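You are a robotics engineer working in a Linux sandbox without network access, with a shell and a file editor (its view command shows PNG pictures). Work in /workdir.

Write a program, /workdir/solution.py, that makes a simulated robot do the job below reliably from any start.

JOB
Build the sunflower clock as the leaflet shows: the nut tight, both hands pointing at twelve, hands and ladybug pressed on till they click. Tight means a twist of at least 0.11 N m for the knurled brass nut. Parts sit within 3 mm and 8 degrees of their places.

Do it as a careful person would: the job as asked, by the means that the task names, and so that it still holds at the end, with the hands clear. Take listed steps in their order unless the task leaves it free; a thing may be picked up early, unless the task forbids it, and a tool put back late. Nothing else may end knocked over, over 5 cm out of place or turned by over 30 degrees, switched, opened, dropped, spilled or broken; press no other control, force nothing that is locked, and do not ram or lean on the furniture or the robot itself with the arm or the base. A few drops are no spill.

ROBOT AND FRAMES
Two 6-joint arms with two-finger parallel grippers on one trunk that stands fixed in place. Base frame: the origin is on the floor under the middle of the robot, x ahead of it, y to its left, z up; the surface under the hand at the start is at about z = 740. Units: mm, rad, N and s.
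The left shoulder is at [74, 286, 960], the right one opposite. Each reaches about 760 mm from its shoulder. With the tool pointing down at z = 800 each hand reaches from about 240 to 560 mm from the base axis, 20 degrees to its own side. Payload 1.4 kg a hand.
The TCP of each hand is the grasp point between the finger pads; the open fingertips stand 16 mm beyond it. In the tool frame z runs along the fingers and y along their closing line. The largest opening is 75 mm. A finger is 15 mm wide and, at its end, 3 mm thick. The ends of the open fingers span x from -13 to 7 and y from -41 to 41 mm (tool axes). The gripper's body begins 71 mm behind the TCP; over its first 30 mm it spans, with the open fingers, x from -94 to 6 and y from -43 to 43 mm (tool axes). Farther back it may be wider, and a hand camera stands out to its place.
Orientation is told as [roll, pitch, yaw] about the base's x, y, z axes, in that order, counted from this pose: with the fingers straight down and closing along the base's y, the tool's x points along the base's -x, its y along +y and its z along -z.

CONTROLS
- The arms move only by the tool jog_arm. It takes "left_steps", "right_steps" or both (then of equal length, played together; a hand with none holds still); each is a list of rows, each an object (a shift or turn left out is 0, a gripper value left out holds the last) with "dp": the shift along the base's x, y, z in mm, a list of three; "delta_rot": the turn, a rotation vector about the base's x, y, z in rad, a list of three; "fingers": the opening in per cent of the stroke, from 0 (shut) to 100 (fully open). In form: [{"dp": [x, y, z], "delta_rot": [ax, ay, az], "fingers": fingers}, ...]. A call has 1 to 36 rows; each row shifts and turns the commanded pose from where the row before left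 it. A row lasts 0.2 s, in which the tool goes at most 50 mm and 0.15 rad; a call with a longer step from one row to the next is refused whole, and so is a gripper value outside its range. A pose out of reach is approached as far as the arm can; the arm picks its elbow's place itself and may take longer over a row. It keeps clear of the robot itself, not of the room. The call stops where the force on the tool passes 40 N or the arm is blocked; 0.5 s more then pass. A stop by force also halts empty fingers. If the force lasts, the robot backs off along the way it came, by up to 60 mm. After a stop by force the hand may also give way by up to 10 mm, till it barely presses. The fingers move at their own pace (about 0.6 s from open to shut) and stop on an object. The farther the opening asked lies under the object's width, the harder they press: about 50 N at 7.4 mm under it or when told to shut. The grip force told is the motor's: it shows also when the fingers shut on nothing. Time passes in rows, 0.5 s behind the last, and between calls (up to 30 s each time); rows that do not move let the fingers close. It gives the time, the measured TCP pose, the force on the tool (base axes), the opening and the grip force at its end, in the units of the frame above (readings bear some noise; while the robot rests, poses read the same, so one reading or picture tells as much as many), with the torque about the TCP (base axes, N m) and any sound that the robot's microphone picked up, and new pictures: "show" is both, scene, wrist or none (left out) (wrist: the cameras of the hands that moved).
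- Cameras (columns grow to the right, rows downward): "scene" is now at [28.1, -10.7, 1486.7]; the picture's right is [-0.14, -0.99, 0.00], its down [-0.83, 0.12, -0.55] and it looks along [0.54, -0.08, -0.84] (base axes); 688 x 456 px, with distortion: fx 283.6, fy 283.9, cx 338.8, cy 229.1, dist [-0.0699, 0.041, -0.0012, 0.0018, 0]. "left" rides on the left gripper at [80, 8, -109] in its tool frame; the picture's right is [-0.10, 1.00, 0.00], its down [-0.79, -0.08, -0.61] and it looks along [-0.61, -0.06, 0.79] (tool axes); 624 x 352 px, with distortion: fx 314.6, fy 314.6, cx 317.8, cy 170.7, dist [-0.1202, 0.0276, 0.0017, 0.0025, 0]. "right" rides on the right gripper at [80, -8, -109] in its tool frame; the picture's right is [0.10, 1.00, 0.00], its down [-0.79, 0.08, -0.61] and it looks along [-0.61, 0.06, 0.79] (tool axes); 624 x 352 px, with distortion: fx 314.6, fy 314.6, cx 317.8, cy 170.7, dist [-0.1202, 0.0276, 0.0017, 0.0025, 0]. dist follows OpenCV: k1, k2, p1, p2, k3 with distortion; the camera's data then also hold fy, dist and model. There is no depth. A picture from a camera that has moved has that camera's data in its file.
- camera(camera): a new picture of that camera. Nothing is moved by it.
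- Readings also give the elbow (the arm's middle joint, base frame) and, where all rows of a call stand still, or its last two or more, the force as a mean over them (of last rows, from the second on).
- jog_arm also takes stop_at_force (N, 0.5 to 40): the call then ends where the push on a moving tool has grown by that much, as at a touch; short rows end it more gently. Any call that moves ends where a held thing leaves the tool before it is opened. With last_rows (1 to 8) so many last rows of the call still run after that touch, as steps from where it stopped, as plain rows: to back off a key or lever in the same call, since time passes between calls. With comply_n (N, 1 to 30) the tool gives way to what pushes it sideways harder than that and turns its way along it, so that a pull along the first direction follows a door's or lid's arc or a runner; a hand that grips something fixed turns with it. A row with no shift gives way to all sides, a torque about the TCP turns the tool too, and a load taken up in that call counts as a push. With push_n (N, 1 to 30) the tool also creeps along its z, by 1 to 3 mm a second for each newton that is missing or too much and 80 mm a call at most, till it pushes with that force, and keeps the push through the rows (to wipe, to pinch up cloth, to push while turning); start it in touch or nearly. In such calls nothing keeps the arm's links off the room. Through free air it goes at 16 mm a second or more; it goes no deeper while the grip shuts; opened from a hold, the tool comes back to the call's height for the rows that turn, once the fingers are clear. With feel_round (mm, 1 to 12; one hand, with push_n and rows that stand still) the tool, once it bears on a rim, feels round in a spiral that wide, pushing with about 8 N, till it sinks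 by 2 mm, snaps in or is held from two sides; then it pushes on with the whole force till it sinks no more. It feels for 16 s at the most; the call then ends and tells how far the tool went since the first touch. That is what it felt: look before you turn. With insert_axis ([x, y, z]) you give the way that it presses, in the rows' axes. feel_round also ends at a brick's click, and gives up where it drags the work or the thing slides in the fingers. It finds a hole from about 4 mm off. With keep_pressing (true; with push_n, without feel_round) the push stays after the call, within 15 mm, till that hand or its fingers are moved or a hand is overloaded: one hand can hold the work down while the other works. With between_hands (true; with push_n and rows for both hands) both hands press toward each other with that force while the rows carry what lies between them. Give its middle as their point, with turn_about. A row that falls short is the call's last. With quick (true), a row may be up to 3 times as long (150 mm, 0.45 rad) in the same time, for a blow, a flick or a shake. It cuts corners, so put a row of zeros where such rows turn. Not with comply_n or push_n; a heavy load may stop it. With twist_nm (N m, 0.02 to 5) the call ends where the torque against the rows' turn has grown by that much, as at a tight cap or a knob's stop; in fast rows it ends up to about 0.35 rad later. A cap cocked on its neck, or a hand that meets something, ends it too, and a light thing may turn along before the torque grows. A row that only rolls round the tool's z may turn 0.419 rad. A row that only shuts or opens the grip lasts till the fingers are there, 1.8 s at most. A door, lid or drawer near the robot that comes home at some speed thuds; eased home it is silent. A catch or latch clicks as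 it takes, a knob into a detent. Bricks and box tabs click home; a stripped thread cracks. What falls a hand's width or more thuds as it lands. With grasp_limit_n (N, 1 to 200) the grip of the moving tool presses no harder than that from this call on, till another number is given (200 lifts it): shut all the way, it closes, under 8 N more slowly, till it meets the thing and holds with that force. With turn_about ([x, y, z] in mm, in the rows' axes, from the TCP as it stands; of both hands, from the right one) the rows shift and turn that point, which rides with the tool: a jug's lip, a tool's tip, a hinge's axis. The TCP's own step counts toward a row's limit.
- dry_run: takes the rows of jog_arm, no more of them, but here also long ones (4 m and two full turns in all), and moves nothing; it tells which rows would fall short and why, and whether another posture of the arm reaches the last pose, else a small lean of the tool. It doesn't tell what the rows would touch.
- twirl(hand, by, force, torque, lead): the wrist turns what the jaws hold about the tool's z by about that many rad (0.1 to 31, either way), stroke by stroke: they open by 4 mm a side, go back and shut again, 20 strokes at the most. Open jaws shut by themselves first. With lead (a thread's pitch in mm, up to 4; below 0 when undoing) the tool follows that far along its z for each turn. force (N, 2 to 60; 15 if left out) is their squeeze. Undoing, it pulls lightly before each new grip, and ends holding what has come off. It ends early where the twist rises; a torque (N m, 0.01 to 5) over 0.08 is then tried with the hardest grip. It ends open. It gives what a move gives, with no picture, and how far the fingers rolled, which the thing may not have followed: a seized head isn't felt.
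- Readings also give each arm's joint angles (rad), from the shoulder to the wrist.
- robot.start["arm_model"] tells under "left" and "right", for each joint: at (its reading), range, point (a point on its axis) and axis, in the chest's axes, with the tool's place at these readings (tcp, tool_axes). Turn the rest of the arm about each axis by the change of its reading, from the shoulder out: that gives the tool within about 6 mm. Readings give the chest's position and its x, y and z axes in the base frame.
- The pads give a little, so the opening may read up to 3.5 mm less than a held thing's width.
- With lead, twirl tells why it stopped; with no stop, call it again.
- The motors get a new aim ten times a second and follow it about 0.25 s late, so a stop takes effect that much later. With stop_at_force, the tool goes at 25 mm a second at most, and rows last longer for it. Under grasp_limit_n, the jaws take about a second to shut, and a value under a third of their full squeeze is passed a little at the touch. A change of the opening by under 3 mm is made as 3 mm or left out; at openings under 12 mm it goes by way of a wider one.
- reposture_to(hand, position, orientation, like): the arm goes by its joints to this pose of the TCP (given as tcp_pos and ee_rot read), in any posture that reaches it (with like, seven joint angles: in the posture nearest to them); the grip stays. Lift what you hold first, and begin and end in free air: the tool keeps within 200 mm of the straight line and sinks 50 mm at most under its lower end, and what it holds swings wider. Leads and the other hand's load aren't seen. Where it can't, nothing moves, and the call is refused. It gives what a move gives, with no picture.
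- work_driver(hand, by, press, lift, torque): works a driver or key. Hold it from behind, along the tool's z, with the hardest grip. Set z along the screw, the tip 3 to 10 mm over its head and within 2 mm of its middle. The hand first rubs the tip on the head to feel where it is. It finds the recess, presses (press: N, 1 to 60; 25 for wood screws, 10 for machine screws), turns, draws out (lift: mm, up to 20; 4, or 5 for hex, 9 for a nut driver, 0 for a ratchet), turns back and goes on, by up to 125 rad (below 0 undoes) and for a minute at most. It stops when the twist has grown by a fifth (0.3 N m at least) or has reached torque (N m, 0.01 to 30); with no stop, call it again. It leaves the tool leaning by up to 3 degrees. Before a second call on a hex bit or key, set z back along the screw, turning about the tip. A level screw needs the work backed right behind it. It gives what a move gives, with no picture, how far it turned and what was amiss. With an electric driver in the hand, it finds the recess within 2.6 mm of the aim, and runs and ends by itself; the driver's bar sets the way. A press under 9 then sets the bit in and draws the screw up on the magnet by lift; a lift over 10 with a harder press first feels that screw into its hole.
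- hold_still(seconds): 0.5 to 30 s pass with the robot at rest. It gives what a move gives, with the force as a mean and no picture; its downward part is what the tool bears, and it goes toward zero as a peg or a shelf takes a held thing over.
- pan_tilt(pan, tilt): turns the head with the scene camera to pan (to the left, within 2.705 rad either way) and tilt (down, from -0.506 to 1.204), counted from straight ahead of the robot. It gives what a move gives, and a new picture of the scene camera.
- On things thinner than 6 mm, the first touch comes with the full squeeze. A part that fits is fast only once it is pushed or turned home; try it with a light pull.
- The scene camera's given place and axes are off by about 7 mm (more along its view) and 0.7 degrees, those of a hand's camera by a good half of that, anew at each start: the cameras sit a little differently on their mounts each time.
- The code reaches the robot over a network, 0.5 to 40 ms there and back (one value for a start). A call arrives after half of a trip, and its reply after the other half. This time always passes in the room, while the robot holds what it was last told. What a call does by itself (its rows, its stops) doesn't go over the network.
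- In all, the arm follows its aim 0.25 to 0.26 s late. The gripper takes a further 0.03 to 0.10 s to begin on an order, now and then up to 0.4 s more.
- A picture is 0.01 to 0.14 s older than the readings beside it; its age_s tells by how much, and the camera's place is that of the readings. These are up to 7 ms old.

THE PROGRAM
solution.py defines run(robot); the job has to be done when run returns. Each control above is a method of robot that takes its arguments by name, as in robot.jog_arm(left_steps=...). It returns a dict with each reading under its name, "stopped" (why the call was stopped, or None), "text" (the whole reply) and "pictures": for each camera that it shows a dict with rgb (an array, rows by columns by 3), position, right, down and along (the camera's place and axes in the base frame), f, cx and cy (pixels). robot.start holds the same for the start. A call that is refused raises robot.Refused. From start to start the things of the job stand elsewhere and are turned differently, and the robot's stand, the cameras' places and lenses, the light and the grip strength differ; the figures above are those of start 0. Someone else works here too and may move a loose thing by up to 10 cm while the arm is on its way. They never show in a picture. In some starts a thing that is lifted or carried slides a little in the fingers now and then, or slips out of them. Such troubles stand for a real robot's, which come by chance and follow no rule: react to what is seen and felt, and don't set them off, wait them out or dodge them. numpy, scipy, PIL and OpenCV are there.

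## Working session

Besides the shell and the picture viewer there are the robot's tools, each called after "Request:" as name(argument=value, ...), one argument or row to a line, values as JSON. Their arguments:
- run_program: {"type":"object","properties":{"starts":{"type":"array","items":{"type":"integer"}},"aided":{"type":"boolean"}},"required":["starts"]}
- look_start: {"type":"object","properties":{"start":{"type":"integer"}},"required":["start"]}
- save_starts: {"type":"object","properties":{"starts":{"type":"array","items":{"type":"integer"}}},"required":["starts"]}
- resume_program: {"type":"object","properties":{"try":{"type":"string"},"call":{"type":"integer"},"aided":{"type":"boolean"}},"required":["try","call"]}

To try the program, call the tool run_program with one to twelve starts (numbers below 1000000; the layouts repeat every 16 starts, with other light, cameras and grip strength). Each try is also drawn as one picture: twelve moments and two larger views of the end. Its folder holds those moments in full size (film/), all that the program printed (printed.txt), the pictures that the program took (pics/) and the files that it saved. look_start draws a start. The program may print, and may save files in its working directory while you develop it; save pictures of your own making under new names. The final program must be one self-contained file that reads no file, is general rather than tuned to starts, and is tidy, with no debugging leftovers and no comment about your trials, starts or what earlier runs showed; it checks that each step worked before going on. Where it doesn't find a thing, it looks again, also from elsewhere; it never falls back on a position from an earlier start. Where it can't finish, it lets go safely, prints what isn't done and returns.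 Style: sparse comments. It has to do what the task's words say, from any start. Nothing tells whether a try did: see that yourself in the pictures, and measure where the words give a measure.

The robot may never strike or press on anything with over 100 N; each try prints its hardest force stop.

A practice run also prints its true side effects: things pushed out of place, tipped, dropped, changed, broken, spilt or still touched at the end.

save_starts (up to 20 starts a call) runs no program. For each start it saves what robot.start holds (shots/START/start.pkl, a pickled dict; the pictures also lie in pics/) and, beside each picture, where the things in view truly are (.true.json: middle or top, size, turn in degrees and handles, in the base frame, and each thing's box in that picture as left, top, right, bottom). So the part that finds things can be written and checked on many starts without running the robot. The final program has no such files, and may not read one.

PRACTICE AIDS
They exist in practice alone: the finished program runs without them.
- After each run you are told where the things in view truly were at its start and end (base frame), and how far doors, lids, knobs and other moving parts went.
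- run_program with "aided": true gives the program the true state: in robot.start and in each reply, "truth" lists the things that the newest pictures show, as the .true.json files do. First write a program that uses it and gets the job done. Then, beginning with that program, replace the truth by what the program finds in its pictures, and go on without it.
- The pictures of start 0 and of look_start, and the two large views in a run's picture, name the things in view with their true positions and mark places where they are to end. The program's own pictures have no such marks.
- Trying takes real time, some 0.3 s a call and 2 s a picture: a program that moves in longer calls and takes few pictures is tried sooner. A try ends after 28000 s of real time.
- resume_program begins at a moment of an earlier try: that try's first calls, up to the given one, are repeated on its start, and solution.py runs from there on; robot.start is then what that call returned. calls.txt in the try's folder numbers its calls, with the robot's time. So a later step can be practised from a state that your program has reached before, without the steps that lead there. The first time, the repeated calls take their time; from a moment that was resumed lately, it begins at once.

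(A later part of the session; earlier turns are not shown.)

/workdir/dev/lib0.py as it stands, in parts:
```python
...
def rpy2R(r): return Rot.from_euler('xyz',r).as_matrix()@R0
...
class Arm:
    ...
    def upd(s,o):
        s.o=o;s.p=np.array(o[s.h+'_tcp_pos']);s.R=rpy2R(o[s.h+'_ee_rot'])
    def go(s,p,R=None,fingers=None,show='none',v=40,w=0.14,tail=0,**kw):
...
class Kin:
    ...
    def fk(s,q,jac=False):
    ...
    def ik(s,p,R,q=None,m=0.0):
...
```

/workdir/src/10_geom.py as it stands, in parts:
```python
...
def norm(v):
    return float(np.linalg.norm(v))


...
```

```bash
cd /workdir && python3 dev/t8.py runs/008_start4
```

```text
       go cmd [ -0.01   0.00  -0.01] true [  1.38  -3.37   6.61] read [  0.25  -0.89   6.80] F [ -3.36  -0.18  -0.10] [ -2 -15  -5  12   0  -4]
  r0.10x1 cmd [  0.10   0.00  -0.00] true [  0.27  -2.90   5.20] read [  0.22  -0.75   5.60] F [ -1.91   0.04   0.22] [ -2 -11  -5  12  -2  -4]
  r0.10x1 cmd [  0.20  -0.00  -0.00] true [  0.31  -2.91   5.21] read [  0.31  -0.80   5.60] F [ -1.18  -0.49   0.24] [ -2 -11  -5  10  -2  -4]
  r0.10x1 cmd [  0.30  -0.00  -0.00] true [  0.20  -2.83   4.82] read [  0.22  -0.75   5.10] F [ -1.36   0.21   0.18] [-2 -9 -5 10 -2 -4]
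  r0.10x1 cmd [  0.40  -0.00  -0.00] true [  0.21  -2.83   4.76] read [  0.22  -0.75   5.10] F [ -1.18  -0.28   0.23] [-2 -9 -5 10 -2 -4]
  r0.10x1 cmd [  0.50  -0.00  -0.00] true [  0.21  -2.81   4.73] read [  0.33  -0.58   5.00] F [ -1.08  -0.16   0.17] [-2 -9 -5 10 -2 -4]
  r0.10x1 cmd [  0.60  -0.00  -0.00] true [  0.23  -2.76   4.70] read [  0.39  -0.50   5.00] F [ -1.13   0.25   0.04] [-2 -9 -5 10 -2 -4]
  r0.10x1 cmd [  0.70  -0.00  -0.00] true [  0.73  -2.82   3.48] read [  0.70  -0.58   3.90] F [ -2.32   0.04   0.20] [-2 -4 -8 10 -2 -4]
  r0.10x1 cmd [  0.80  -0.00  -0.00] true [  0.81  -2.76   3.46] read [  0.70  -0.58   3.90] F [ -2.34   0.04   0.10] [ -2  -4 -10  10  -2  -4]
  r0.10x1 cmd [  0.90  -0.00  -0.00] true [  0.87  -2.69   3.52] read [  0.83  -0.55   3.90] F [ -1.68  -0.20  -0.04] [ -2  -4 -10  10  -2  -4]
  r0.10x1 cmd [  1.00  -0.00  -0.00] true [  0.89  -2.74   3.51] read [  0.83  -0.55   3.90] F [ -1.81  -0.16  -0.10] [ -2  -4 -10  10  -2  -4]
  r0.10x1 cmd [  1.09  -0.00  -0.00] true [  0.94  -2.67   3.47] read [  0.89  -0.47   3.90] F [ -1.94  -0.31   0.30] [ -2  -4 -10  10  -2  -4]
  r0.10x1 cmd [  1.19  -0.00  -0.00] true [  0.99  -2.64   3.47] read [  0.97  -0.52   3.90] F [ -1.99   0.08   0.24] [ -2  -4 -10  10  -2  -4]
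  r0.10x1 cmd [  1.29  -0.00  -0.00] true [  1.30  -2.61   3.39] read [  1.33  -0.52   3.70] F [ -0.88  -0.27  -0.10] [ -2  -4 -10   8  -2  -4]
  r0.10x1 cmd [  1.39  -0.00  -0.00] true [  1.30  -2.58   3.38] read [  1.33  -0.52   3.70] F [ -1.07  -0.33   0.24] [ -2  -4 -10   8  -2  -4]
  r0.20x1 cmd [  1.59  -0.00  -0.00] true [  1.34  -2.52   3.35] read [  1.33  -0.52   3.70] F [ -1.40  -0.47  -0.03] [ -2  -4 -10  10  -2  -4]
  r0.20x1 cmd [  1.79  -0.00  -0.00] true [  1.37  -2.50   3.34] read [  1.33  -0.52   3.70] F [ -1.45  -0.14   0.39] [ -2  -4 -10  10  -2  -4]
  r0.20x1 cmd [  1.99  -0.00  -0.00] true [  1.97  -2.55   3.15] read [  1.94  -0.33   3.30] F [ -2.23  -0.01   0.51] [  0  -1 -13  10  -2  -4]
  r0.20x1 cmd [  2.18  -0.00  -0.01] true [  2.03  -2.48   3.17] read [  1.94  -0.33   3.30] F [ -1.82  -0.11   0.44] [  0  -1 -13  10  -2  -4]
  r0.20x1 cmd [  2.38  -0.00  -0.01] true [  2.03  -2.49   3.14] read [  1.94  -0.33   3.30] F [ -2.15   0.03   0.39] [  0  -1 -13  10  -2  -4]
  r0.20x1 cmd [  2.58  -0.00  -0.01] true [  2.07  -2.46   3.11] read [  2.03  -0.38   3.30] F [ -1.42  -0.04   0.19] [  0  -1 -13  10  -2  -4]
  r0.20x1 cmd [  2.78  -0.00  -0.01] true [  2.10  -2.41   3.13] read [  2.03  -0.38   3.30] F [ -1.70  -0.24  -0.04] [  0  -1 -13  10  -2  -4]
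  r0.20x1 cmd [  2.97  -0.00  -0.01] true [  2.81  -2.41   2.89] read [  2.75  -0.38   3.00] F [ -2.18  -0.18   0.34] [ -2   1 -19  10  -2  -4]
  r0.20x1 cmd [  3.17  -0.00  -0.01] true [  2.86  -2.43   2.85] read [  2.80  -0.30   3.00] F [ -1.96  -0.06   0.35] [ -2   3 -19  10  -2  -4]
  r0.20x1 cmd [  3.37  -0.00  -0.01] true [  2.93  -2.41   2.90] read [  2.89  -0.35   3.00] F [ -1.77  -0.08   0.11] [ -2   3 -19  10  -2  -4]
  r0.20x1 cmd [  3.56  -0.00  -0.01] true [  2.98  -2.37   2.93] read [  2.89  -0.35   3.00] F [ -2.07   0.08   0.27] [ -2   3 -19  10  -2  -4]
  r0.20x1 cmd [  3.76  -0.00  -0.02] true [  3.82  -2.44   2.50] read [  3.94  -0.57   2.70] F [ -2.67  -0.02   0.56] [ -2   6 -24  12  -2  -4]
  r0.20x1 cmd [  3.95  -0.00  -0.02] true [  3.88  -2.36   2.51] read [  4.02  -0.63   2.70] F [ -1.81   0.14   0.14] [ -2   6 -24  12  -2  -4]
  r0.20x1 cmd [  4.15  -0.00  -0.02] true [  3.90  -2.37   2.55] read [  4.08  -0.54   2.70] F [ -1.83   0.06   0.09] [ -2   6 -24  12  -2  -4]
  r0.40x1 cmd [  4.54  -0.00  -0.02] true [  4.81  -2.38   3.09] read [  4.94  -0.51   3.40] F [ -2.73  -0.10   0.09] [ -2   8 -31  15  -2  -4]
  r0.40x1 cmd [  5.00   0.00  -0.00] true [  4.89  -2.39   3.09] read [  4.99  -0.43   3.40] F [ -2.31  -0.32   0.19] [ -2   8 -31  15  -2  -4]
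  r0.40x1 cmd [  5.40   0.00  -0.00] true [  4.89  -2.36   3.08] read [  4.99  -0.43   3.40] F [ -2.02  -0.32   0.06] [ -2   8 -31  15  -2  -4]
  r0.40x1 cmd [  5.80   0.00  -0.00] true [  4.96  -2.36   3.07] read [  5.08  -0.48   3.40] F [ -2.38  -0.15  -0.08] [ -2   8 -31  15  -2  -4]
  r0.40x1 cmd [  6.20   0.00  -0.00] true [  5.92  -2.38   2.60] read [  5.88  -0.54   2.90] F [ -2.21   0.06   0.24] [ -2  13 -38  19  -2  -4]
  r0.40x1 cmd [  6.60   0.00  -0.00] true [  6.89  -2.37   2.13] read [  6.88  -0.48   2.30] F [ -2.83   0.16  -0.13] [ -2  19 -43  21  -2  -4]
  r0.40x1 cmd [  7.00   0.00  -0.00] true [  6.80  -2.33   2.28] read [  6.77  -0.28   2.50] F [ -2.28  -0.31   0.20] [  0  19 -45  21  -2  -4]
  r0.40x1 cmd [  7.40   0.00  -0.00] true [  7.84  -2.27   2.85] read [  7.74  -0.45   3.00] F [ -2.53   0.09   0.00] [ -2  20 -52  24  -2  -4]
  r0.40x1 cmd [  7.80   0.00  -0.00] true [  7.93  -2.29   2.88] read [  7.82  -0.50   3.00] F [ -2.07  -0.25   0.20] [ -2  20 -52  24  -2  -4]
  r0.40x1 cmd [  8.20   0.00  -0.00] true [  7.93  -2.31   2.83] read [  7.82  -0.50   3.00] F [ -2.16   0.17   0.18] [ -2  20 -52  24  -2  -4]
  r0.40x1 cmd [  8.60   0.00  -0.00] true [  7.91  -2.27   2.57] read [  7.79  -0.36   2.70] F [ -2.40  -0.32   0.07] [  0  22 -52  24  -2  -4]
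  r0.40x1 cmd [  9.00   0.00  -0.00] true [  8.90  -2.32   3.27] read [  9.01  -0.33   3.40] F [ -2.58  -0.16   0.06] [ -2  24 -59  29  -2  -4]
  r0.40x1 cmd [  9.40   0.00  -0.00] true [  8.94  -2.29   3.17] read [  9.07  -0.25   3.30] F [ -2.57  -0.01   0.16] [  0  24 -59  29  -2  -4]
  r0.40x1 cmd [  9.80   0.00  -0.00] true [ 10.08  -2.27   2.92] read [ 10.15  -0.61   3.10] F [ -2.42   0.13   0.13] [ -2  29 -66  31  -2  -4]
 r-0.80x1 cmd [  9.00   0.00  -0.00] true [ 10.08  -2.29   2.90] read [ 10.24  -0.66   3.10] F [  0.12  -0.13   0.21] [ -2  29 -66  31  -2  -4]
 r-0.80x1 cmd [  8.20   0.00  -0.00] true [ 10.03  -2.27   2.86] read [ 10.29  -0.58   3.10] F [  1.41  -0.07   0.55] [ -2  29 -66  29  -2  -4]
 r-0.80x1 cmd [  7.40   0.00  -0.00] true [  9.97  -2.27   2.78] read [ 10.21  -0.52   3.00] F [  0.33  -0.26   0.30] [  0  29 -66  29  -2  -4]
 r-0.80x1 cmd [  6.60   0.00  -0.00] true [  8.31  -2.19   1.50] read [  8.60  -0.06   2.00] F [  1.33  -0.15   0.34] [  0  29 -59  28  -2  -4]
 r-0.80x1 cmd [  5.80   0.00  -0.00] true [  7.06  -2.21   0.73] read [  7.27  -0.26   1.20] F [  1.54   0.04   0.05] [  0  27 -55  29  -2  -4]
 r-0.80x1 cmd [  5.00   0.00  -0.00] true [  5.52  -2.24  -1.11] read [  5.63  -0.37  -0.50] F [  1.45  -0.07   0.18] [ -2  27 -47  24  -2  -4]
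 r-0.80x1 cmd [  4.15  -0.00  -0.02] true [  4.47  -2.12  -1.87] read [  4.77  -0.04  -1.40] F [  1.87   0.04  -0.20] [  0  27 -43  22  -2  -4]
 r-0.80x1 cmd [  3.37  -0.00  -0.01] true [  2.53  -2.11  -3.85] read [  2.52   0.01  -3.20] F [  2.07  -0.15  -0.22] [  0  27 -33  17  -2  -4]
 r-0.80x1 cmd [  2.58  -0.00  -0.01] true [  1.01  -2.14  -4.92] read [  1.17  -0.05  -4.30] F [  3.19  -0.34  -0.50] [  0  26 -26  15  -2  -4]
 r-0.80x1 cmd [  1.79  -0.00  -0.00] true [  0.99  -2.14  -4.92] read [  1.11  -0.14  -4.20] F [  1.82  -0.20  -0.27] [  0  26 -26  15  -2  -4]
 r-0.80x1 cmd [  1.00  -0.00  -0.00] true [  1.11  -2.13  -4.46] read [  1.22   0.03  -3.80] F [  2.18  -0.15  -0.64] [  0  24 -26  15  -2  -4]
 r-0.80x1 cmd [  0.20  -0.00  -0.00] true [ -0.35  -1.98  -4.07] read [ -0.36  -0.00  -3.40] F [  1.98   0.04   0.26] [  0  19 -17  12  -2  -4]
 r-0.80x1 cmd [ -0.60   0.00  -0.00] true [ -2.07  -2.00  -4.57] read [ -1.66  -0.34  -3.80] F [  2.16  -0.25  -0.56] [ 0 15 -7  8 -2 -4]
 r-0.80x1 cmd [ -1.40   0.00  -0.00] true [ -2.63  -1.99  -5.36] read [ -2.30  -0.03  -4.50] F [  3.02  -0.25  -0.52] [ 0 13 -3  3 -2 -4]
 r0.10x10 cmd [ -0.40   0.00  -0.00] true [ -2.57  -1.94  -5.26] read [ -2.39   0.38  -4.40] F [  0.69  -0.08  -0.38] [ 0 13 -3  5 -2 -2]
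 r0.10x10 cmd [  0.60  -0.00  -0.00] true [ -1.20  -1.95  -4.22] read [ -1.14   0.27  -3.40] F [ -0.90  -0.20  -0.51] [ 0 13 -8  7 -2 -2]
 r0.10x10 cmd [  1.59  -0.00  -0.00] true [  1.65  -1.83  -2.28] read [  1.52   0.67  -1.90] F [ -2.10   0.02  -0.22] [  1  15 -19   8  -2  -2]
 r0.10x10 cmd [  2.58  -0.00  -0.01] true [  2.16  -1.82  -1.58] read [  2.24   0.67  -1.00] F [ -1.56  -0.38  -0.16] [  1  15 -22  12  -2  -2]
 r0.10x10 cmd [  3.56  -0.00  -0.01] true [  4.06  -1.69   0.35] read [  3.94   0.87   0.70] F [ -1.82  -0.34   0.11] [  1  15 -31  15  -2  -1]
 r0.10x10 cmd [  4.54  -0.00  -0.02] true [  6.16  -1.60   2.20] read [  6.10   0.88   2.50] F [ -2.32   0.01   0.14] [  1  15 -40  19  -2  -1]
 r0.10x10 cmd [  5.60   0.00  -0.00] true [  8.79  -1.40   2.30] read [  8.79   1.14   2.60] F [ -2.17  -0.10   0.09] [  1  24 -57  26  -2  -1]
 r0.10x10 cmd [  6.60   0.00  -0.00] true [ 10.14  -1.17   2.42] read [ 10.01   1.53   2.80] F [ -1.84  -0.22   0.07] [  3  29 -66  29  -2   1]
 r-0.25x4 cmd [  5.60   0.00  -0.00] true [ 10.14  -1.10   2.37] read [ 10.09   1.47   2.70] F [ -0.08  -0.02   0.47] [  3  29 -66  28  -2   1]
 r-0.25x4 cmd [  4.54  -0.00  -0.02] true [ 10.09  -1.04   2.27] read [ 10.09   1.47   2.70] F [ -0.39  -0.04   0.05] [  3  29 -64  28  -2   1]
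 r-0.25x4 cmd [  3.56  -0.00  -0.01] true [  8.08  -0.99   1.10] read [  8.40   1.63   1.60] F [  1.46  -0.46  -0.04] [  3  29 -59  28  -2   1]
 r-0.25x4 cmd [  2.58  -0.00  -0.01] true [  7.98  -0.86   1.09] read [  8.29   1.83   1.60] F [  1.28  -0.14   0.16] [  3  29 -59  28  -2   1]
 r-0.25x4 cmd [  1.59  -0.00  -0.00] true [  4.92  -0.77  -1.23] read [  4.99   1.73  -0.70] F [  1.54  -0.21  -0.04] [  3  27 -47  26  -2   1]
 r-0.25x4 cmd [  0.60  -0.00  -0.00] true [  4.91  -0.69  -1.20] read [  4.99   1.73  -0.70] F [  0.80   0.15   0.03] [  3  27 -47  26  -2   1]
 r-0.25x4 cmd [ -0.40   0.00  -0.00] true [  3.72  -0.67  -2.59] read [  3.82   1.79  -2.00] F [  1.75  -0.32   0.11] [  3  27 -40  22  -2   1]
 r-0.25x4 cmd [ -1.40   0.00  -0.00] true [  1.94  -0.21  -3.94] read [  2.05   2.36  -3.10] F [  1.94  -0.04  -0.21] [  5  27 -33  19  -2   3]
  t0.10x1 cmd [ -1.40   0.10  -0.00] true [  1.91  -0.18  -3.97] read [  2.05   2.36  -3.10] F [  2.18  -0.33  -0.27] [  5  26 -33  19  -2   3]
  t0.10x1 cmd [ -1.40   0.20  -0.00] true [  1.90  -0.14  -3.96] read [  1.96   2.42  -3.10] F [  2.04  -0.04  -0.01] [  5  26 -33  19  -2   3]
  t0.10x1 cmd [ -1.40   0.30  -0.00] true [  0.70  -0.02  -5.17] read [  0.74   2.39  -4.30] F [  2.13  -0.20  -0.82] [  5  26 -24  14  -2   3]
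  t0.10x1 cmd [ -1.40   0.40  -0.00] true [  0.67   0.02  -5.13] read [  0.71   2.53  -4.20] F [  1.92  -0.42  -0.67] [  5  26 -24  14  -2   3]
  t0.10x1 cmd [ -1.40   0.50  -0.00] true [  0.66   0.05  -5.13] read [  0.63   2.58  -4.10] F [  1.91  -0.17  -0.34] [  5  26 -24  14  -2   3]
  t0.10x1 cmd [ -1.40   0.60  -0.00] true [  0.65   0.08  -5.07] read [  0.63   2.58  -4.10] F [  1.64  -0.21  -0.60] [  5  26 -24  14  -2   3]
  t0.10x1 cmd [ -1.40   0.70  -0.00] true [  0.78   0.14  -5.09] read [  0.82   2.69  -4.20] F [  2.29  -0.09  -0.32] [  5  26 -24  14  -2   3]
  t0.10x1 cmd [ -1.40   0.80  -0.00] true [  0.73   0.16  -5.07] read [  0.82   2.69  -4.20] F [  1.76  -0.27  -0.55] [  5  24 -24  14  -2   3]
  t0.10x1 cmd [ -1.40   0.90  -0.00] true [  0.69   0.21  -5.06] read [  0.74   2.75  -4.10] F [  2.17  -0.06  -0.36] [  5  24 -24  14  -2   3]
  t0.10x1 cmd [ -1.40   1.00  -0.00] true [  0.68   0.23  -4.99] read [  0.74   2.75  -4.10] F [  2.00  -0.19  -0.08] [  5  24 -24  14  -2   3]
  t0.10x1 cmd [ -1.40   1.10  -0.00] true [  0.65   0.26  -4.99] read [  0.74   2.75  -4.10] F [  1.90  -0.27  -0.36] [  7  24 -24  14  -2   3]
  t0.10x1 cmd [ -1.40   1.20  -0.00] true [ -0.15   0.44  -5.27] read [  0.35   2.89  -4.60] F [  2.28  -0.24  -0.02] [  7  22 -19  10  -2   5]
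  t0.10x1 cmd [ -1.40   1.30  -0.00] true [ -0.17   0.53  -5.27] read [  0.32   3.02  -4.60] F [  2.18  -0.04  -0.25] [  7  22 -19  10  -2   5]
  t0.10x1 cmd [ -1.40   1.40  -0.00] true [ -0.23   0.53  -5.29] read [  0.32   3.02  -4.60] F [  1.91  -0.15  -0.69] [  7  22 -19  10  -2   5]
  t0.20x1 cmd [ -1.41   1.59  -0.00] true [ -0.22   1.08  -5.21] read [  0.21   3.58  -4.50] F [  1.33  -0.03  -0.44] [  8  22 -19  12  -2   6]
  t0.20x1 cmd [ -1.41   1.79  -0.00] true [ -0.18   1.13  -5.15] read [  0.02   3.83  -4.30] F [  1.43   0.02  -0.38] [  8  22 -19  12  -2   6]
  t0.20x1 cmd [ -1.41   1.99  -0.00] true [ -0.16   1.16  -5.12] read [ -0.07   3.88  -4.30] F [  0.14  -0.25  -0.68] [  8  22 -19  12  -2   6]
  t0.20x1 cmd [ -1.41   2.19  -0.00] true [ -0.08   1.24  -4.99] read [ -0.01   3.97  -4.20] F [  0.11  -0.17  -0.45] [  8  22 -19  12  -2   6]
  t0.20x1 cmd [ -1.41   2.39  -0.00] true [ -0.04   1.30  -4.94] read [  0.04   4.05  -4.20] F [  0.48  -0.39  -0.35] [  8  22 -19  12  -2   6]
  t0.20x1 cmd [ -1.41   2.59  -0.00] true [  0.05   2.37  -4.85] read [  0.01   4.91  -4.00] F [ -0.98  -0.13  -0.48] [ 10  22 -19  12  -2  10]
  t0.20x1 cmd [ -1.41   2.79  -0.00] true [  0.11   2.46  -4.78] read [  0.07   4.99  -3.90] F [  0.24  -0.10  -0.71] [ 10  22 -19  12  -2  10]
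  t0.20x1 cmd [ -1.41   2.99  -0.00] true [  0.14   2.50  -4.71] read [  0.07   4.99  -3.90] F [  0.17  -0.48  -0.54] [ 10  22 -19  12  -2  10]
  t0.20x1 cmd [ -1.41   3.19  -0.00] true [  0.18   2.51  -4.66] read [  0.12   5.08  -3.80] F [  0.19  -0.32  -0.42] [ 10  22 -20  12  -2  10]
  t0.20x1 cmd [ -1.42   3.39  -0.00] true [  0.25   2.51  -4.65] read [  0.26   5.10  -3.80] F [  0.28   0.03  -0.21] [ 12  22 -20  12  -2  10]
  t0.20x1 cmd [ -1.42   3.59  -0.00] true [  0.29   2.57  -4.60] read [  0.26   5.10  -3.70] F [  0.04  -0.19  -0.58] [ 12  22 -20  12  -2  10]
  t0.20x1 cmd [ -1.42   3.79  -0.00] true [  0.33   2.66  -4.55] read [  0.37   5.27  -3.70] F [ -0.47  -0.28  -0.20] [ 12  22 -20  12  -2  10]
  t0.20x1 cmd [ -1.42   3.99  -0.00] true [  0.38   4.14  -4.46] read [  0.59   6.69  -3.80] F [  0.81  -0.31  -0.08] [ 15  22 -20  12  -2  13]
  t0.20x1 cmd [ -1.42   4.19  -0.00] true [  0.41   4.14  -4.43] read [  0.59   6.69  -3.80] F [  0.69  -0.15  -0.75] [ 15  20 -20  12  -2  13]
  t0.40x1 cmd [ -1.43   4.58  -0.00] true [  0.44   4.19  -4.38] read [  0.65   6.77  -3.70] F [  0.35  -0.00  -0.43] [ 15  20 -20  12  -2  13]
  t0.40x1 cmd [ -1.43   4.98  -0.00] true [  0.48   4.26  -4.37] read [  0.70   6.85  -3.70] F [  0.38  -0.00  -0.34] [ 15  20 -20  12  -2  13]
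  t0.40x1 cmd [ -1.44   5.38  -0.00] true [  0.52   4.74  -4.26] read [  0.50   7.46  -3.60] F [  0.64  -0.21  -0.46] [ 15  20 -20  12  -2  15]
  t0.40x1 cmd [ -1.44   5.78  -0.00] true [  0.56   4.82  -4.23] read [  0.56   7.55  -3.60] F [  0.50  -0.22  -0.24] [ 17  20 -20  12  -2  15]
  t0.40x1 cmd [ -1.45   6.18  -0.00] true [  0.58   4.97  -4.17] read [  0.59   7.77  -3.50] F [  0.64  -0.18  -0.42] [ 17  20 -20  12  -2  17]
  t0.40x1 cmd [ -1.45   6.58  -0.00] true [  0.57   6.32  -4.10] read [  0.78   8.96  -3.40] F [ -0.21  -0.65  -0.49] [ 21  20 -20  12  -2  19]
  t0.40x1 cmd [ -1.40   7.00  -0.00] true [  0.64   6.45  -4.07] read [  0.83   9.04  -3.30] F [ -0.15  -0.04  -0.42] [ 21  20 -20  12  -2  19]
  t0.40x1 cmd [ -1.40   7.40  -0.00] true [  0.68   6.50  -4.04] read [  0.83   9.04  -3.30] F [  0.27  -0.63  -0.52] [ 21  20 -20  12  -2  19]
  t0.40x1 cmd [ -1.40   7.80  -0.00] true [  0.74   6.50  -3.95] read [  0.89   9.13  -3.20] F [ -0.62  -0.17  -0.69] [ 21  20 -20  12  -2  19]
  t0.40x1 cmd [ -1.40   8.20  -0.00] true [  0.77   8.00  -3.92] read [  0.97  10.88  -3.10] F [  0.37  -0.08  -0.43] [ 24  20 -22  12  -2  22]
  t0.40x1 cmd [ -1.40   8.60  -0.00] true [  0.85   8.11  -3.87] read [  0.97  10.88  -3.10] F [ -0.48  -0.38  -0.28] [ 24  20 -22  12  -2  22]
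  t0.40x1 cmd [ -1.40   9.00  -0.00] true [  0.92   8.17  -3.79] read [  1.02  10.96  -3.00] F [ -0.45  -0.26  -0.33] [ 24  20 -22  12  -2  22]
  t0.40x1 cmd [ -1.40   9.40  -0.00] true [  0.95   8.25  -3.73] read [  1.08  11.04  -3.00] F [ -0.08  -0.44  -0.54] [ 24  20 -22  12  -2  22]
  t0.40x1 cmd [ -1.40   9.80  -0.00] true [  0.99   8.90  -3.65] read [  1.02  11.68  -2.90] F [  0.06  -0.38  -0.14] [ 26  20 -22  12  -2  24]
 t-0.80x1 cmd [ -1.40   9.00  -0.00] true [  0.99   8.92  -3.68] read [  1.02  11.68  -2.90] F [  0.14  -0.53  -0.23] [ 26  20 -22  12  -2  24]
 t-0.80x1 cmd [ -1.40   8.20  -0.00] true [  1.05   8.94  -3.57] read [  1.02  11.32  -2.80] F [ -0.43   0.08  -0.32] [ 24  20 -22  12  -2  24]
 t-0.80x1 cmd [ -1.40   7.40  -0.00] true [  1.10   8.97  -3.55] read [  1.10  11.26  -2.80] F [  0.01  -0.14  -0.06] [ 24  20 -22  12  -2  24]
 t-0.80x1 cmd [ -1.45   6.58  -0.00] true [  1.13   8.99  -3.54] read [  1.16  10.63  -2.80] F [  0.34  -0.05  -0.62] [ 22  20 -22  12  -2  24]
 t-0.80x1 cmd [ -1.44   5.78  -0.00] true [  1.15   8.97  -3.53] read [  1.16  10.27  -2.80] F [  0.26   0.32  -0.03] [ 22  20 -22  12  -2  24]
 t-0.80x1 cmd [ -1.43   4.98  -0.00] true [  1.14   8.87  -3.51] read [  1.03   9.52  -2.70] F [  1.18  -0.06  -0.91] [ 21  20 -22  12  -2  22]
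 t-0.80x1 cmd [ -1.42   4.19  -0.00] true [  1.13   8.80  -3.43] read [  1.08   9.24  -2.70] F [  0.55   0.44   0.20] [ 21  20 -22  12  -2  20]
 t-0.80x1 cmd [ -1.42   3.39  -0.00] true [  1.05   8.20  -3.47] read [  1.33   8.71  -2.80] F [  1.75   0.49  -0.15] [ 19  19 -22  12  -2  19]
 t-0.80x1 cmd [ -1.41   2.59  -0.00] true [  1.07   8.12  -3.44] read [  1.33   8.71  -2.80] F [  1.28   0.17   0.03] [ 19  19 -22  12  -2  19]
 t-0.80x1 cmd [ -1.41   1.79  -0.00] true [  1.07   7.35  -3.42] read [  1.34   7.63  -2.50] F [  1.34   0.35  -0.08] [ 17  19 -20  12  -2  17]
 t-0.80x1 cmd [ -1.40   1.00  -0.00] true [  1.07   6.84  -3.35] read [  1.23   7.10  -2.50] F [  1.14   0.42  -0.54] [ 15  19 -20  12  -2  15]
 t-0.80x1 cmd [ -1.40   0.20  -0.00] true [  1.11   5.61  -3.37] read [  1.17   5.94  -2.70] F [  1.11   0.28  -0.58] [ 12  19 -20  12  -2  13]
 t-0.80x1 cmd [ -1.40  -0.60  -0.00] true [  1.11   5.08  -3.31] read [  1.29   5.38  -2.80] F [  0.83   0.40  -0.06] [ 12  19 -20  12  -2  12]
 t-0.80x1 cmd [ -1.40  -1.40  -0.00] true [  1.07   4.45  -3.30] read [  1.34   4.75  -2.70] F [  1.06   0.37  -0.11] [ 10  19 -20  12  -2  10]
 t0.10x10 cmd [ -1.40  -0.40  -0.00] true [  1.00   4.28  -3.33] read [  1.34   4.75  -2.60] F [  1.84   0.13  -0.49] [ 10  19 -20  12  -2  10]
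 t0.10x10 cmd [ -1.40   0.60  -0.00] true [ -0.24   4.25  -4.11] read [ -0.07   5.32  -3.30] F [  2.25   0.03  -0.04] [ 12  19 -15  10  -2  12]
 t0.10x10 cmd [ -1.41   1.59  -0.00] true [ -0.27   4.25  -4.00] read [ -0.16   5.74  -3.20] F [  1.65  -0.24   0.11] [ 12  19 -15  10  -2  12]
 t0.10x10 cmd [ -1.41   2.59  -0.00] true [ -0.56   4.34  -4.21] read [ -0.27   7.02  -3.20] F [  2.60  -0.10  -0.36] [ 15  17 -13  10  -2  13]
 t0.10x10 cmd [ -1.42   3.59  -0.00] true [ -0.61   4.91  -4.18] read [ -0.24   7.60  -3.20] F [  1.67  -0.14  -0.65] [ 17  17 -13  10  -2  15]
 t0.10x10 cmd [ -1.43   4.58  -0.00] true [ -0.76   5.85  -4.47] read [ -0.66   8.60  -3.70] F [  1.41  -0.46   0.31] [ 19  17 -12   7  -2  19]
 t0.10x10 cmd [ -1.44   5.58  -0.00] true [ -0.96   6.75  -4.37] read [ -1.03   9.32  -3.70] F [  2.32  -0.45  -0.32] [ 21  15 -10   7  -2  20]
 t0.10x10 cmd [ -1.45   6.58  -0.00] true [ -1.66   8.69  -4.86] read [ -1.20  11.23  -4.30] F [  2.20  -0.47  -0.42] [26 15 -8  7 -2 24]
 t-0.25x4 cmd [ -1.44   5.58  -0.00] true [ -1.67   8.79  -4.82] read [ -1.20  11.23  -4.30] F [  1.55  -0.02  -0.40] [26 15 -8  7 -2 24]
 t-0.25x4 cmd [ -1.43   4.58  -0.00] true [ -1.67   8.88  -4.79] read [ -1.20  11.23  -4.30] F [  1.45  -0.38  -0.17] [26 15 -8  7 -2 24]
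 t-0.25x4 cmd [ -1.42   3.59  -0.00] true [ -1.66   8.89  -4.71] read [ -1.17  10.73  -4.20] F [  1.38  -0.28  -0.22] [24 15 -7  7 -2 24]
 t-0.25x4 cmd [ -1.41   2.59  -0.00] true [ -2.02   8.79  -4.96] read [ -1.80   9.95  -4.00] F [  0.81  -0.07   0.10] [22 15 -5  5 -2 22]
 t-0.25x4 cmd [ -1.41   1.59  -0.00] true [ -2.30   8.80  -5.03] read [ -2.17   9.95  -4.00] F [  2.05   0.08  -0.25] [22 13 -3  3 -2 22]
 t-0.25x4 cmd [ -1.40   0.60  -0.00] true [ -2.19   8.68  -5.01] read [ -1.80   9.23  -4.30] F [  1.47   0.30  -0.27] [21 13 -3  3 -2 22]
 t-0.25x4 cmd [ -1.40  -0.40  -0.00] true [ -2.19   8.58  -4.98] read [ -1.89   8.93  -4.20] F [  1.47   0.28  -0.42] [21 13 -3  3 -2 20]
 t-0.25x4 cmd [ -1.40  -1.40  -0.00] true [ -2.21   7.16  -4.96] read [ -2.05   7.59  -4.30] F [  2.06   0.25  -0.25] [17 12 -1  1 -2 17]
```

```bash
cd /workdir && cat > solution.py <<'E'
import sys,pickle; sys.path.insert(0,'/workdir/dev')
from lib0 import *
def run(robot):
    L=Arm(robot,'left');A=Arm(robot,'right')
    log=[]
    k=Kin(robot.start,'right')
    L.go([300,400,950],rpy2R([0,0,0]))
    for a in (0.0004,0.00014,0.0014,0.004,-0.0014):
        b=L.o['left_ee_rot'][2];L.upd(robot.jog_arm(left_steps=[{'delta_rot':[0,0,a]}]*36));L.upd(robot.jog_arm(left_steps=[{'delta_rot':[0,0,a]}]*36));print(a,a*72,L.o['left_ee_rot'][2]-b)
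    st=dict(p=A.p.copy(),R=A.R.copy())
    def rec(o,tag):
        o=dict(o);o.pop('truth',None);o['cmd']=k.ik(st['p'],st['R'],q0);log.append((tag,o));return o
    def path(poses,tag,show='wrist',tail=0,**kw):
        rows=[]
        for p,R in poses:
            d=p-st['p'];rv=Rot.from_matrix(R@st['R'].T).as_rotvec()
            n=int(max(1,np.ceil(np.linalg.norm(d)/40),np.ceil(np.linalg.norm(rv)/.14)))
            for i in range(n):
                d=((p-st['p'])/(n-i)).round(1);rv=(Rot.from_matrix(R@st['R'].T).as_rotvec()/(n-i)).round(3)
                rows+=[{'dp':list(d),'delta_rot':list(rv)}];st.update(p=st['p']+d,R=Rot.from_rotvec(rv).as_matrix()@st['R'])
        return rec(robot.jog_arm(right_steps=rows+[{}]*tail,show=show,**kw),tag)
    P=np.array([385,-70,815.]);R=rpy2R([0,0,0.3]);q0=k.ik(P,R)
    path([(P,R)],'go')
    rng=np.random.default_rng(0)
    def away(): path([(P+rng.uniform(-25,25,3)+[-30,-20,40],rpy2R([0,0,0.3]+rng.uniform(-.1,.1,3)))],'away','none')
    db=np.array([.01,.02,.008,.01,.01,.01])
    for i in range(6):
        away();path([(P+[0,0,30],R)]+[(P+[0,0,z],R) for z in np.linspace(25,0,6)],'down',tail=1)
    for i in range(6):
        away();path([(P,R)]+[k.fk(q0+db*a*(-1)**(j//2)) for j,a in enumerate(np.linspace(1.6,0,24))],'dither2',tail=1)
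    for i in range(6):
        away();path([k.fk(q0+db*a*[1,-1,-1,1,1,1]) for a in [3,3,2.5,2,1.5,1,.75,.5,.25,0]],'oneway',tail=1)
    for i in range(6):
        away();path([k.fk(q0+db*a*[1,-1,-1,1,1,1]) for a in [3,3,3,0]],'onefast',tail=1)
    for i in range(10):
        path([k.fk(q0+db*a*[1,-1,-1,1,1,1]+[.0008*i,0,0,0,0,0]) for a in [3,3,2,1,0]],'j0+',tail=1)
    for i in range(10):
        e=np.array([np.cos(.585),np.sin(.585),0]);q1=k.ik(P+e*.3*i,R,q0)
        path([k.fk(q1+db*a*[1,-1,-1,1,1,1]) for a in [3,3,2,1,0]],'r+',tail=1)
    pickle.dump((robot.start,log),open('log.pkl','wb'))
E
```

```text
(no output)
```

Request:
run_program(
  starts=[4],
  aided=true,
)

```text
start 4: the program ran to its end; ended at 216 s after 80 calls; force stops 0; side effects: none; picture: runs/009_start4/film.png
truly, at the start (base frame, mm): green clock back middle [377.0, -47.0, 758.0], turned -88.0 degrees; black clock movement middle [440.0, -216.0, 772.0], turned -123.0 degrees; orange petal middle [254.0, 196.0, 747.0], turned -89.0 degrees; yellow petal middle [380.0, 326.0, 747.0], turned 63.0 degrees; yellow petal middle [483.0, 350.0, 747.0], turned -170.0 degrees; orange petal middle [287.0, 393.0, 747.0], turned -110.0 degrees; yellow petal middle [312.0, 303.0, 747.0], turned 101.0 degrees; yellow petal middle [324.0, 495.0, 747.0], turned 34.0 degrees; orange petal middle [389.0, 104.0, 747.0], turned 30.0 degrees; yellow petal middle [558.0, 475.0, 747.0], turned 78.0 degrees; orange petal middle [509.0, 241.0, 747.0], turned -131.0 degrees; yellow petal middle [364.0, 215.0, 747.0], turned 22.0 degrees; yellow petal middle [561.0, 154.0, 747.0], turned 20.0 degrees; brown clock dial middle [521.0, -382.0, 771.0], turned -91.0 degrees; green leaf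 middle [266.0, -247.0, 747.0], turned 80.0 degrees; green leaf middle [357.0, -190.0, 747.0], turned -94.0 degrees
truly, at the end (base frame, mm): green clock back middle [377.0, -47.0, 758.0], turned -88.0 degrees; black clock movement middle [440.0, -216.0, 772.0], turned -123.0 degrees; orange petal middle [254.0, 196.0, 747.0], turned -89.0 degrees; yellow petal middle [380.0, 326.0, 747.0], turned 63.0 degrees; yellow petal middle [483.0, 350.0, 747.0], turned -170.0 degrees; orange petal middle [287.0, 393.0, 747.0], turned -110.0 degrees; yellow petal middle [312.0, 303.0, 747.0], turned 101.0 degrees; yellow petal middle [324.0, 495.0, 747.0], turned 34.0 degrees; orange petal middle [389.0, 104.0, 747.0], turned 30.0 degrees; yellow petal middle [658.0, 288.0, 747.0], turned 22.0 degrees; yellow petal middle [558.0, 475.0, 747.0], turned 78.0 degrees; orange petal middle [509.0, 241.0, 747.0], turned -131.0 degrees; yellow petal middle [364.0, 215.0, 747.0], turned 22.0 degrees; yellow petal middle [561.0, 154.0, 747.0], turned 20.0 degrees; brown clock dial middle [521.0, -382.0, 771.0], turned -91.0 degrees; green leaf middle [266.0, -247.0, 747.0], turned 80.0 degrees
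left go [300 400 950] [0. 0. 0.] -> [295.8 398.2 950. ] [0.004, 0.002, 0.003] [-1.7, -1.4, -1.2] None t 2.0
0.0004 0.028800000000000003 0.013000000000000001
0.00014 0.010079999999999999 0.013999999999999999
0.0014 0.1008 0.101
0.004 0.28800000000000003 0.288
-0.0014 -0.1008 -0.07899999999999996
```

```bash
cd /workdir && python3 dev/t8.py runs/009_start4
```

```text
       go cmd [ -0.01   0.00  -0.01] true [ -0.33  -5.16   2.29] read [ -0.66  -2.44   2.50] F [ -3.41  -0.26   0.30] [ -7 -15  13  -7  -2  -7]
     down cmd [ -0.00   0.00  -0.00] true [  2.87  -2.56   6.24] read [  3.00  -0.91   6.40] F [  0.08  -0.42   0.70] [  0 -11 -10   7   3  -7]
     down cmd [ -0.00   0.00  -0.00] true [  1.79  -2.74   5.75] read [  1.97  -0.47   5.80] F [ -0.86  -0.03   0.60] [ -4 -11  -7   7  -5   3]
     down cmd [ -0.00   0.00  -0.00] true [  2.00  -4.69   5.65] read [  2.31  -2.49   5.70] F [ -0.42   0.28  -0.70] [ -4 -13  -3   3   2  -6]
     down cmd [ -0.00   0.00  -0.00] true [  2.84   0.78   6.58] read [  2.85   1.23   6.50] F [ -1.86   1.35   0.70] [  5 -11 -12   8   3   1]
     down cmd [ -0.00   0.00  -0.00] true [  1.63  -3.67   5.81] read [  1.94  -1.05   5.80] F [  0.39   0.58   0.90] [ -6 -15  -1   3  -7  -4]
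     down cmd [ -0.00   0.00  -0.00] true [  2.50  -2.93   5.62] read [  2.64  -0.55   5.70] F [ -0.19  -0.83   0.10] [ -4 -11  -7   5  -5  -2]
  dither2 cmd [ -0.00   0.00  -0.00] true [ -1.04  -2.64  -0.39] read [ -1.05  -0.86   0.00] F [ -0.86  -0.03   0.10] [-2 -2  4  0  0 -2]
  dither2 cmd [ -0.00   0.00  -0.00] true [ -2.43  -1.81  -2.31] read [ -2.38  -0.34  -1.80] F [ -0.66  -0.28  -0.80] [ 0 -1  7 -2 -2 -4]
  dither2 cmd [ -0.00  -0.00  -0.00] true [ -0.50  -1.68  -2.71] read [ -0.17  -0.25  -2.00] F [  0.72   0.36   0.20] [ 0  5  0 -2  0  1]
  dither2 cmd [ -0.00  -0.00  -0.00] true [ -1.27  -1.69  -1.84] read [ -1.25   0.11  -1.20] F [ -1.58  -1.11  -1.20] [ 0  3  0  1  2 -1]
  dither2 cmd [ -0.00  -0.00  -0.00] true [ -0.69  -1.83   0.01] read [ -0.80  -0.31   0.20] F [ -2.00   0.24   0.10] [ 0 -1  0  1  2 -2]
  dither2 cmd [ -0.00  -0.00  -0.00] true [ -0.60  -1.70  -2.38] read [ -0.47  -0.17  -1.70] F [  0.14   0.39  -0.40] [ 0  5  0 -2  0 -2]
   oneway cmd [  0.00  -0.00   0.00] true [  2.44   0.32   5.33] read [  2.83   0.65   5.60] F [  0.11   0.53   0.70] [  3 -13  -5   1   5   3]
   oneway cmd [  0.00  -0.00   0.00] true [  1.44   0.19   4.76] read [  1.72   0.78   4.90] F [ -0.17  -0.25   0.80] [  3 -15   2  -2   7   8]
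   oneway cmd [ -0.00  -0.00  -0.00] true [  2.30   0.10   4.56] read [  2.44   0.42   4.80] F [ -1.17   0.77   0.30] [ 3 -9 -7  3  5  6]
   oneway cmd [  0.00   0.00   0.00] true [  2.55   0.46   4.74] read [  2.63   0.90   4.90] F [ -0.36  -0.00   0.50] [ 5 -9 -8  3  7  5]
   oneway cmd [ -0.00   0.00  -0.00] true [  1.87   0.97   4.14] read [  2.21   1.53   4.30] F [ -0.22   0.39   0.80] [ 5 -9 -7  3  5  1]
   oneway cmd [  0.00  -0.00   0.00] true [  1.41  -0.16   4.27] read [  1.52   0.31   4.40] F [ -0.22   0.39   0.10] [  1 -11  -1   1   3   5]
  onefast cmd [  0.00  -0.00   0.00] true [  2.34   1.04   4.59] read [  2.44   1.51   4.80] F [  0.61   0.92   0.30] [ 7 -9 -7  3  9 12]
  onefast cmd [ -0.00  -0.00  -0.00] true [  0.95  -1.25   4.48] read [  1.00  -0.66   4.50] F [ -1.25   0.47  -0.30] [  0 -16   6  -4   3  -2]
  onefast cmd [ -0.00   0.00  -0.00] true [  1.53  -0.21   5.02] read [  1.69   0.20   5.20] F [ -0.28   1.03   1.40] [  3 -13  -3   3   5  -1]
  onefast cmd [ -0.01   0.00  -0.01] true [  2.27  -0.43   3.94] read [  2.50   0.15   3.80] F [  1.39  -0.08   0.90] [  3  -6 -10   7   7   5]
  onefast cmd [ -0.01   0.00  -0.01] true [  3.86   0.57   3.75] read [  4.21   0.93   3.80] F [ -0.03   0.14   0.80] [  3  -4 -12   0   2   1]
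  onefast cmd [ -0.00   0.00  -0.00] true [  2.26  -0.75   7.14] read [  2.52  -0.35   7.10] F [ -0.42  -0.08   0.70] [  1 -20   0   0   5  -1]
      j0+ cmd [ -0.00   0.00  -0.00] true [  2.15   0.19   4.99] read [  2.16   0.73   5.20] F [ -0.25   0.89   0.50] [  3 -13  -1   0   3   3]
      j0+ cmd [ -0.00   0.36   0.00] true [  1.65   0.36   5.04] read [  1.69   0.92   5.30] F [ -0.20   0.97  -0.30] [  5 -11  -5   5   5   3]
      j0+ cmd [ -0.06   0.64   0.00] true [  1.21   0.95   4.61] read [  1.33   1.64   5.10] F [  0.44   0.31   0.60] [  5 -15   2  -2   5   6]
      j0+ cmd [ -0.06   1.00   0.00] true [  1.83   0.49   5.29] read [  1.88   1.03   5.40] F [ -0.08   0.06   0.40] [  5 -15  -1   0   7   1]
      j0+ cmd [ -0.12   1.28   0.00] true [  0.98   0.99   5.23] read [  1.30   1.42   5.30] F [ -0.42   0.64   1.10] [  5 -18   6  -2   5   5]
      j0+ cmd [ -0.04   1.58  -0.00] true [  1.58   1.07   5.32] read [  1.94   1.48   5.40] F [  0.14   0.39   0.60] [  7 -15   0   0   7   1]
      j0+ cmd [ -0.04   1.94   0.00] true [  1.79   1.33   6.06] read [  2.19   1.67   5.10] F [ -1.19  -0.17   0.40] [  7 -15   0   0   5   3]
      j0+ cmd [ -0.10   2.22  -0.00] true [  2.30   2.48   5.96] read [  2.43   2.95   6.00] F [  0.06  -0.28   0.00] [  8 -11  -8   7   5   8]
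      j0+ cmd [ -0.10   2.58  -0.00] true [  2.51   3.51   6.10] read [  2.57   4.06   6.50] F [ -0.89   0.47  -0.10] [ 12  -9 -12   8   3   3]
      j0+ cmd [ -0.16   2.86  -0.00] true [  1.66   3.58   4.34] read [  1.87   4.28   4.60] F [ -1.02  -0.64   1.00] [ 10 -15   2  -4   3   3]
       r+ cmd [ -0.00   0.00  -0.00] true [  3.57   0.37   5.33] read [  3.69   1.04   5.50] F [  0.97   0.92   0.30] [  3  -8 -12   5   5   5]
       r+ cmd [  0.28   0.06  -0.00] true [  3.95   0.52   5.58] read [  4.07   1.26   5.80] F [ -0.50  -0.03   1.00] [  5  -4 -19  12   7   5]
       r+ cmd [  0.58  -0.03  -0.00] true [  3.46   1.07   5.91] read [  3.71   1.62   6.20] F [ -1.92   0.55   0.50] [  5  -8 -15   8   5   6]
       r+ cmd [  0.86   0.03  -0.00] true [  2.89  -0.02   5.78] read [  3.05   0.62   5.90] F [ -0.70   0.94   1.80] [  3 -13  -7   1   3   1]
       r+ cmd [  1.21   0.03  -0.00] true [  3.11   0.55   5.03] read [  3.19   1.01   5.20] F [ -0.97  -0.56   0.70] [  5 -11  -7   1   5   5]
       r+ cmd [  1.43   0.00  -0.00] true [  4.41  -0.15   4.60] read [  4.49   0.62   4.90] F [  0.08   0.31   0.60] [  3  -2 -20   8   5   3]
       r+ cmd [  1.79   0.01  -0.00] true [  2.23  -0.19   2.36] read [  2.41   0.20   2.70] F [ -0.75  -0.22   0.60] [  1  -1 -12   5   3   1]
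       r+ cmd [  2.07   0.06  -0.00] true [  2.87   0.83   4.79] read [  2.94   1.53   4.10] F [ -2.63  -0.17   0.10] [  5  -2 -15  10   7   5]
       r+ cmd [  2.37  -0.02  -0.01] true [  4.19  -0.87   5.86] read [  4.52  -0.24   5.90] F [ -0.25   0.89   1.20] [  1  -6 -19  10   7   3]
       r+ cmd [  2.64   0.04  -0.01] true [  4.88  -0.77   5.60] read [  5.35  -0.43   5.90] F [ -0.39   0.14   0.40] [  1  -2 -24  12   5   3]
```

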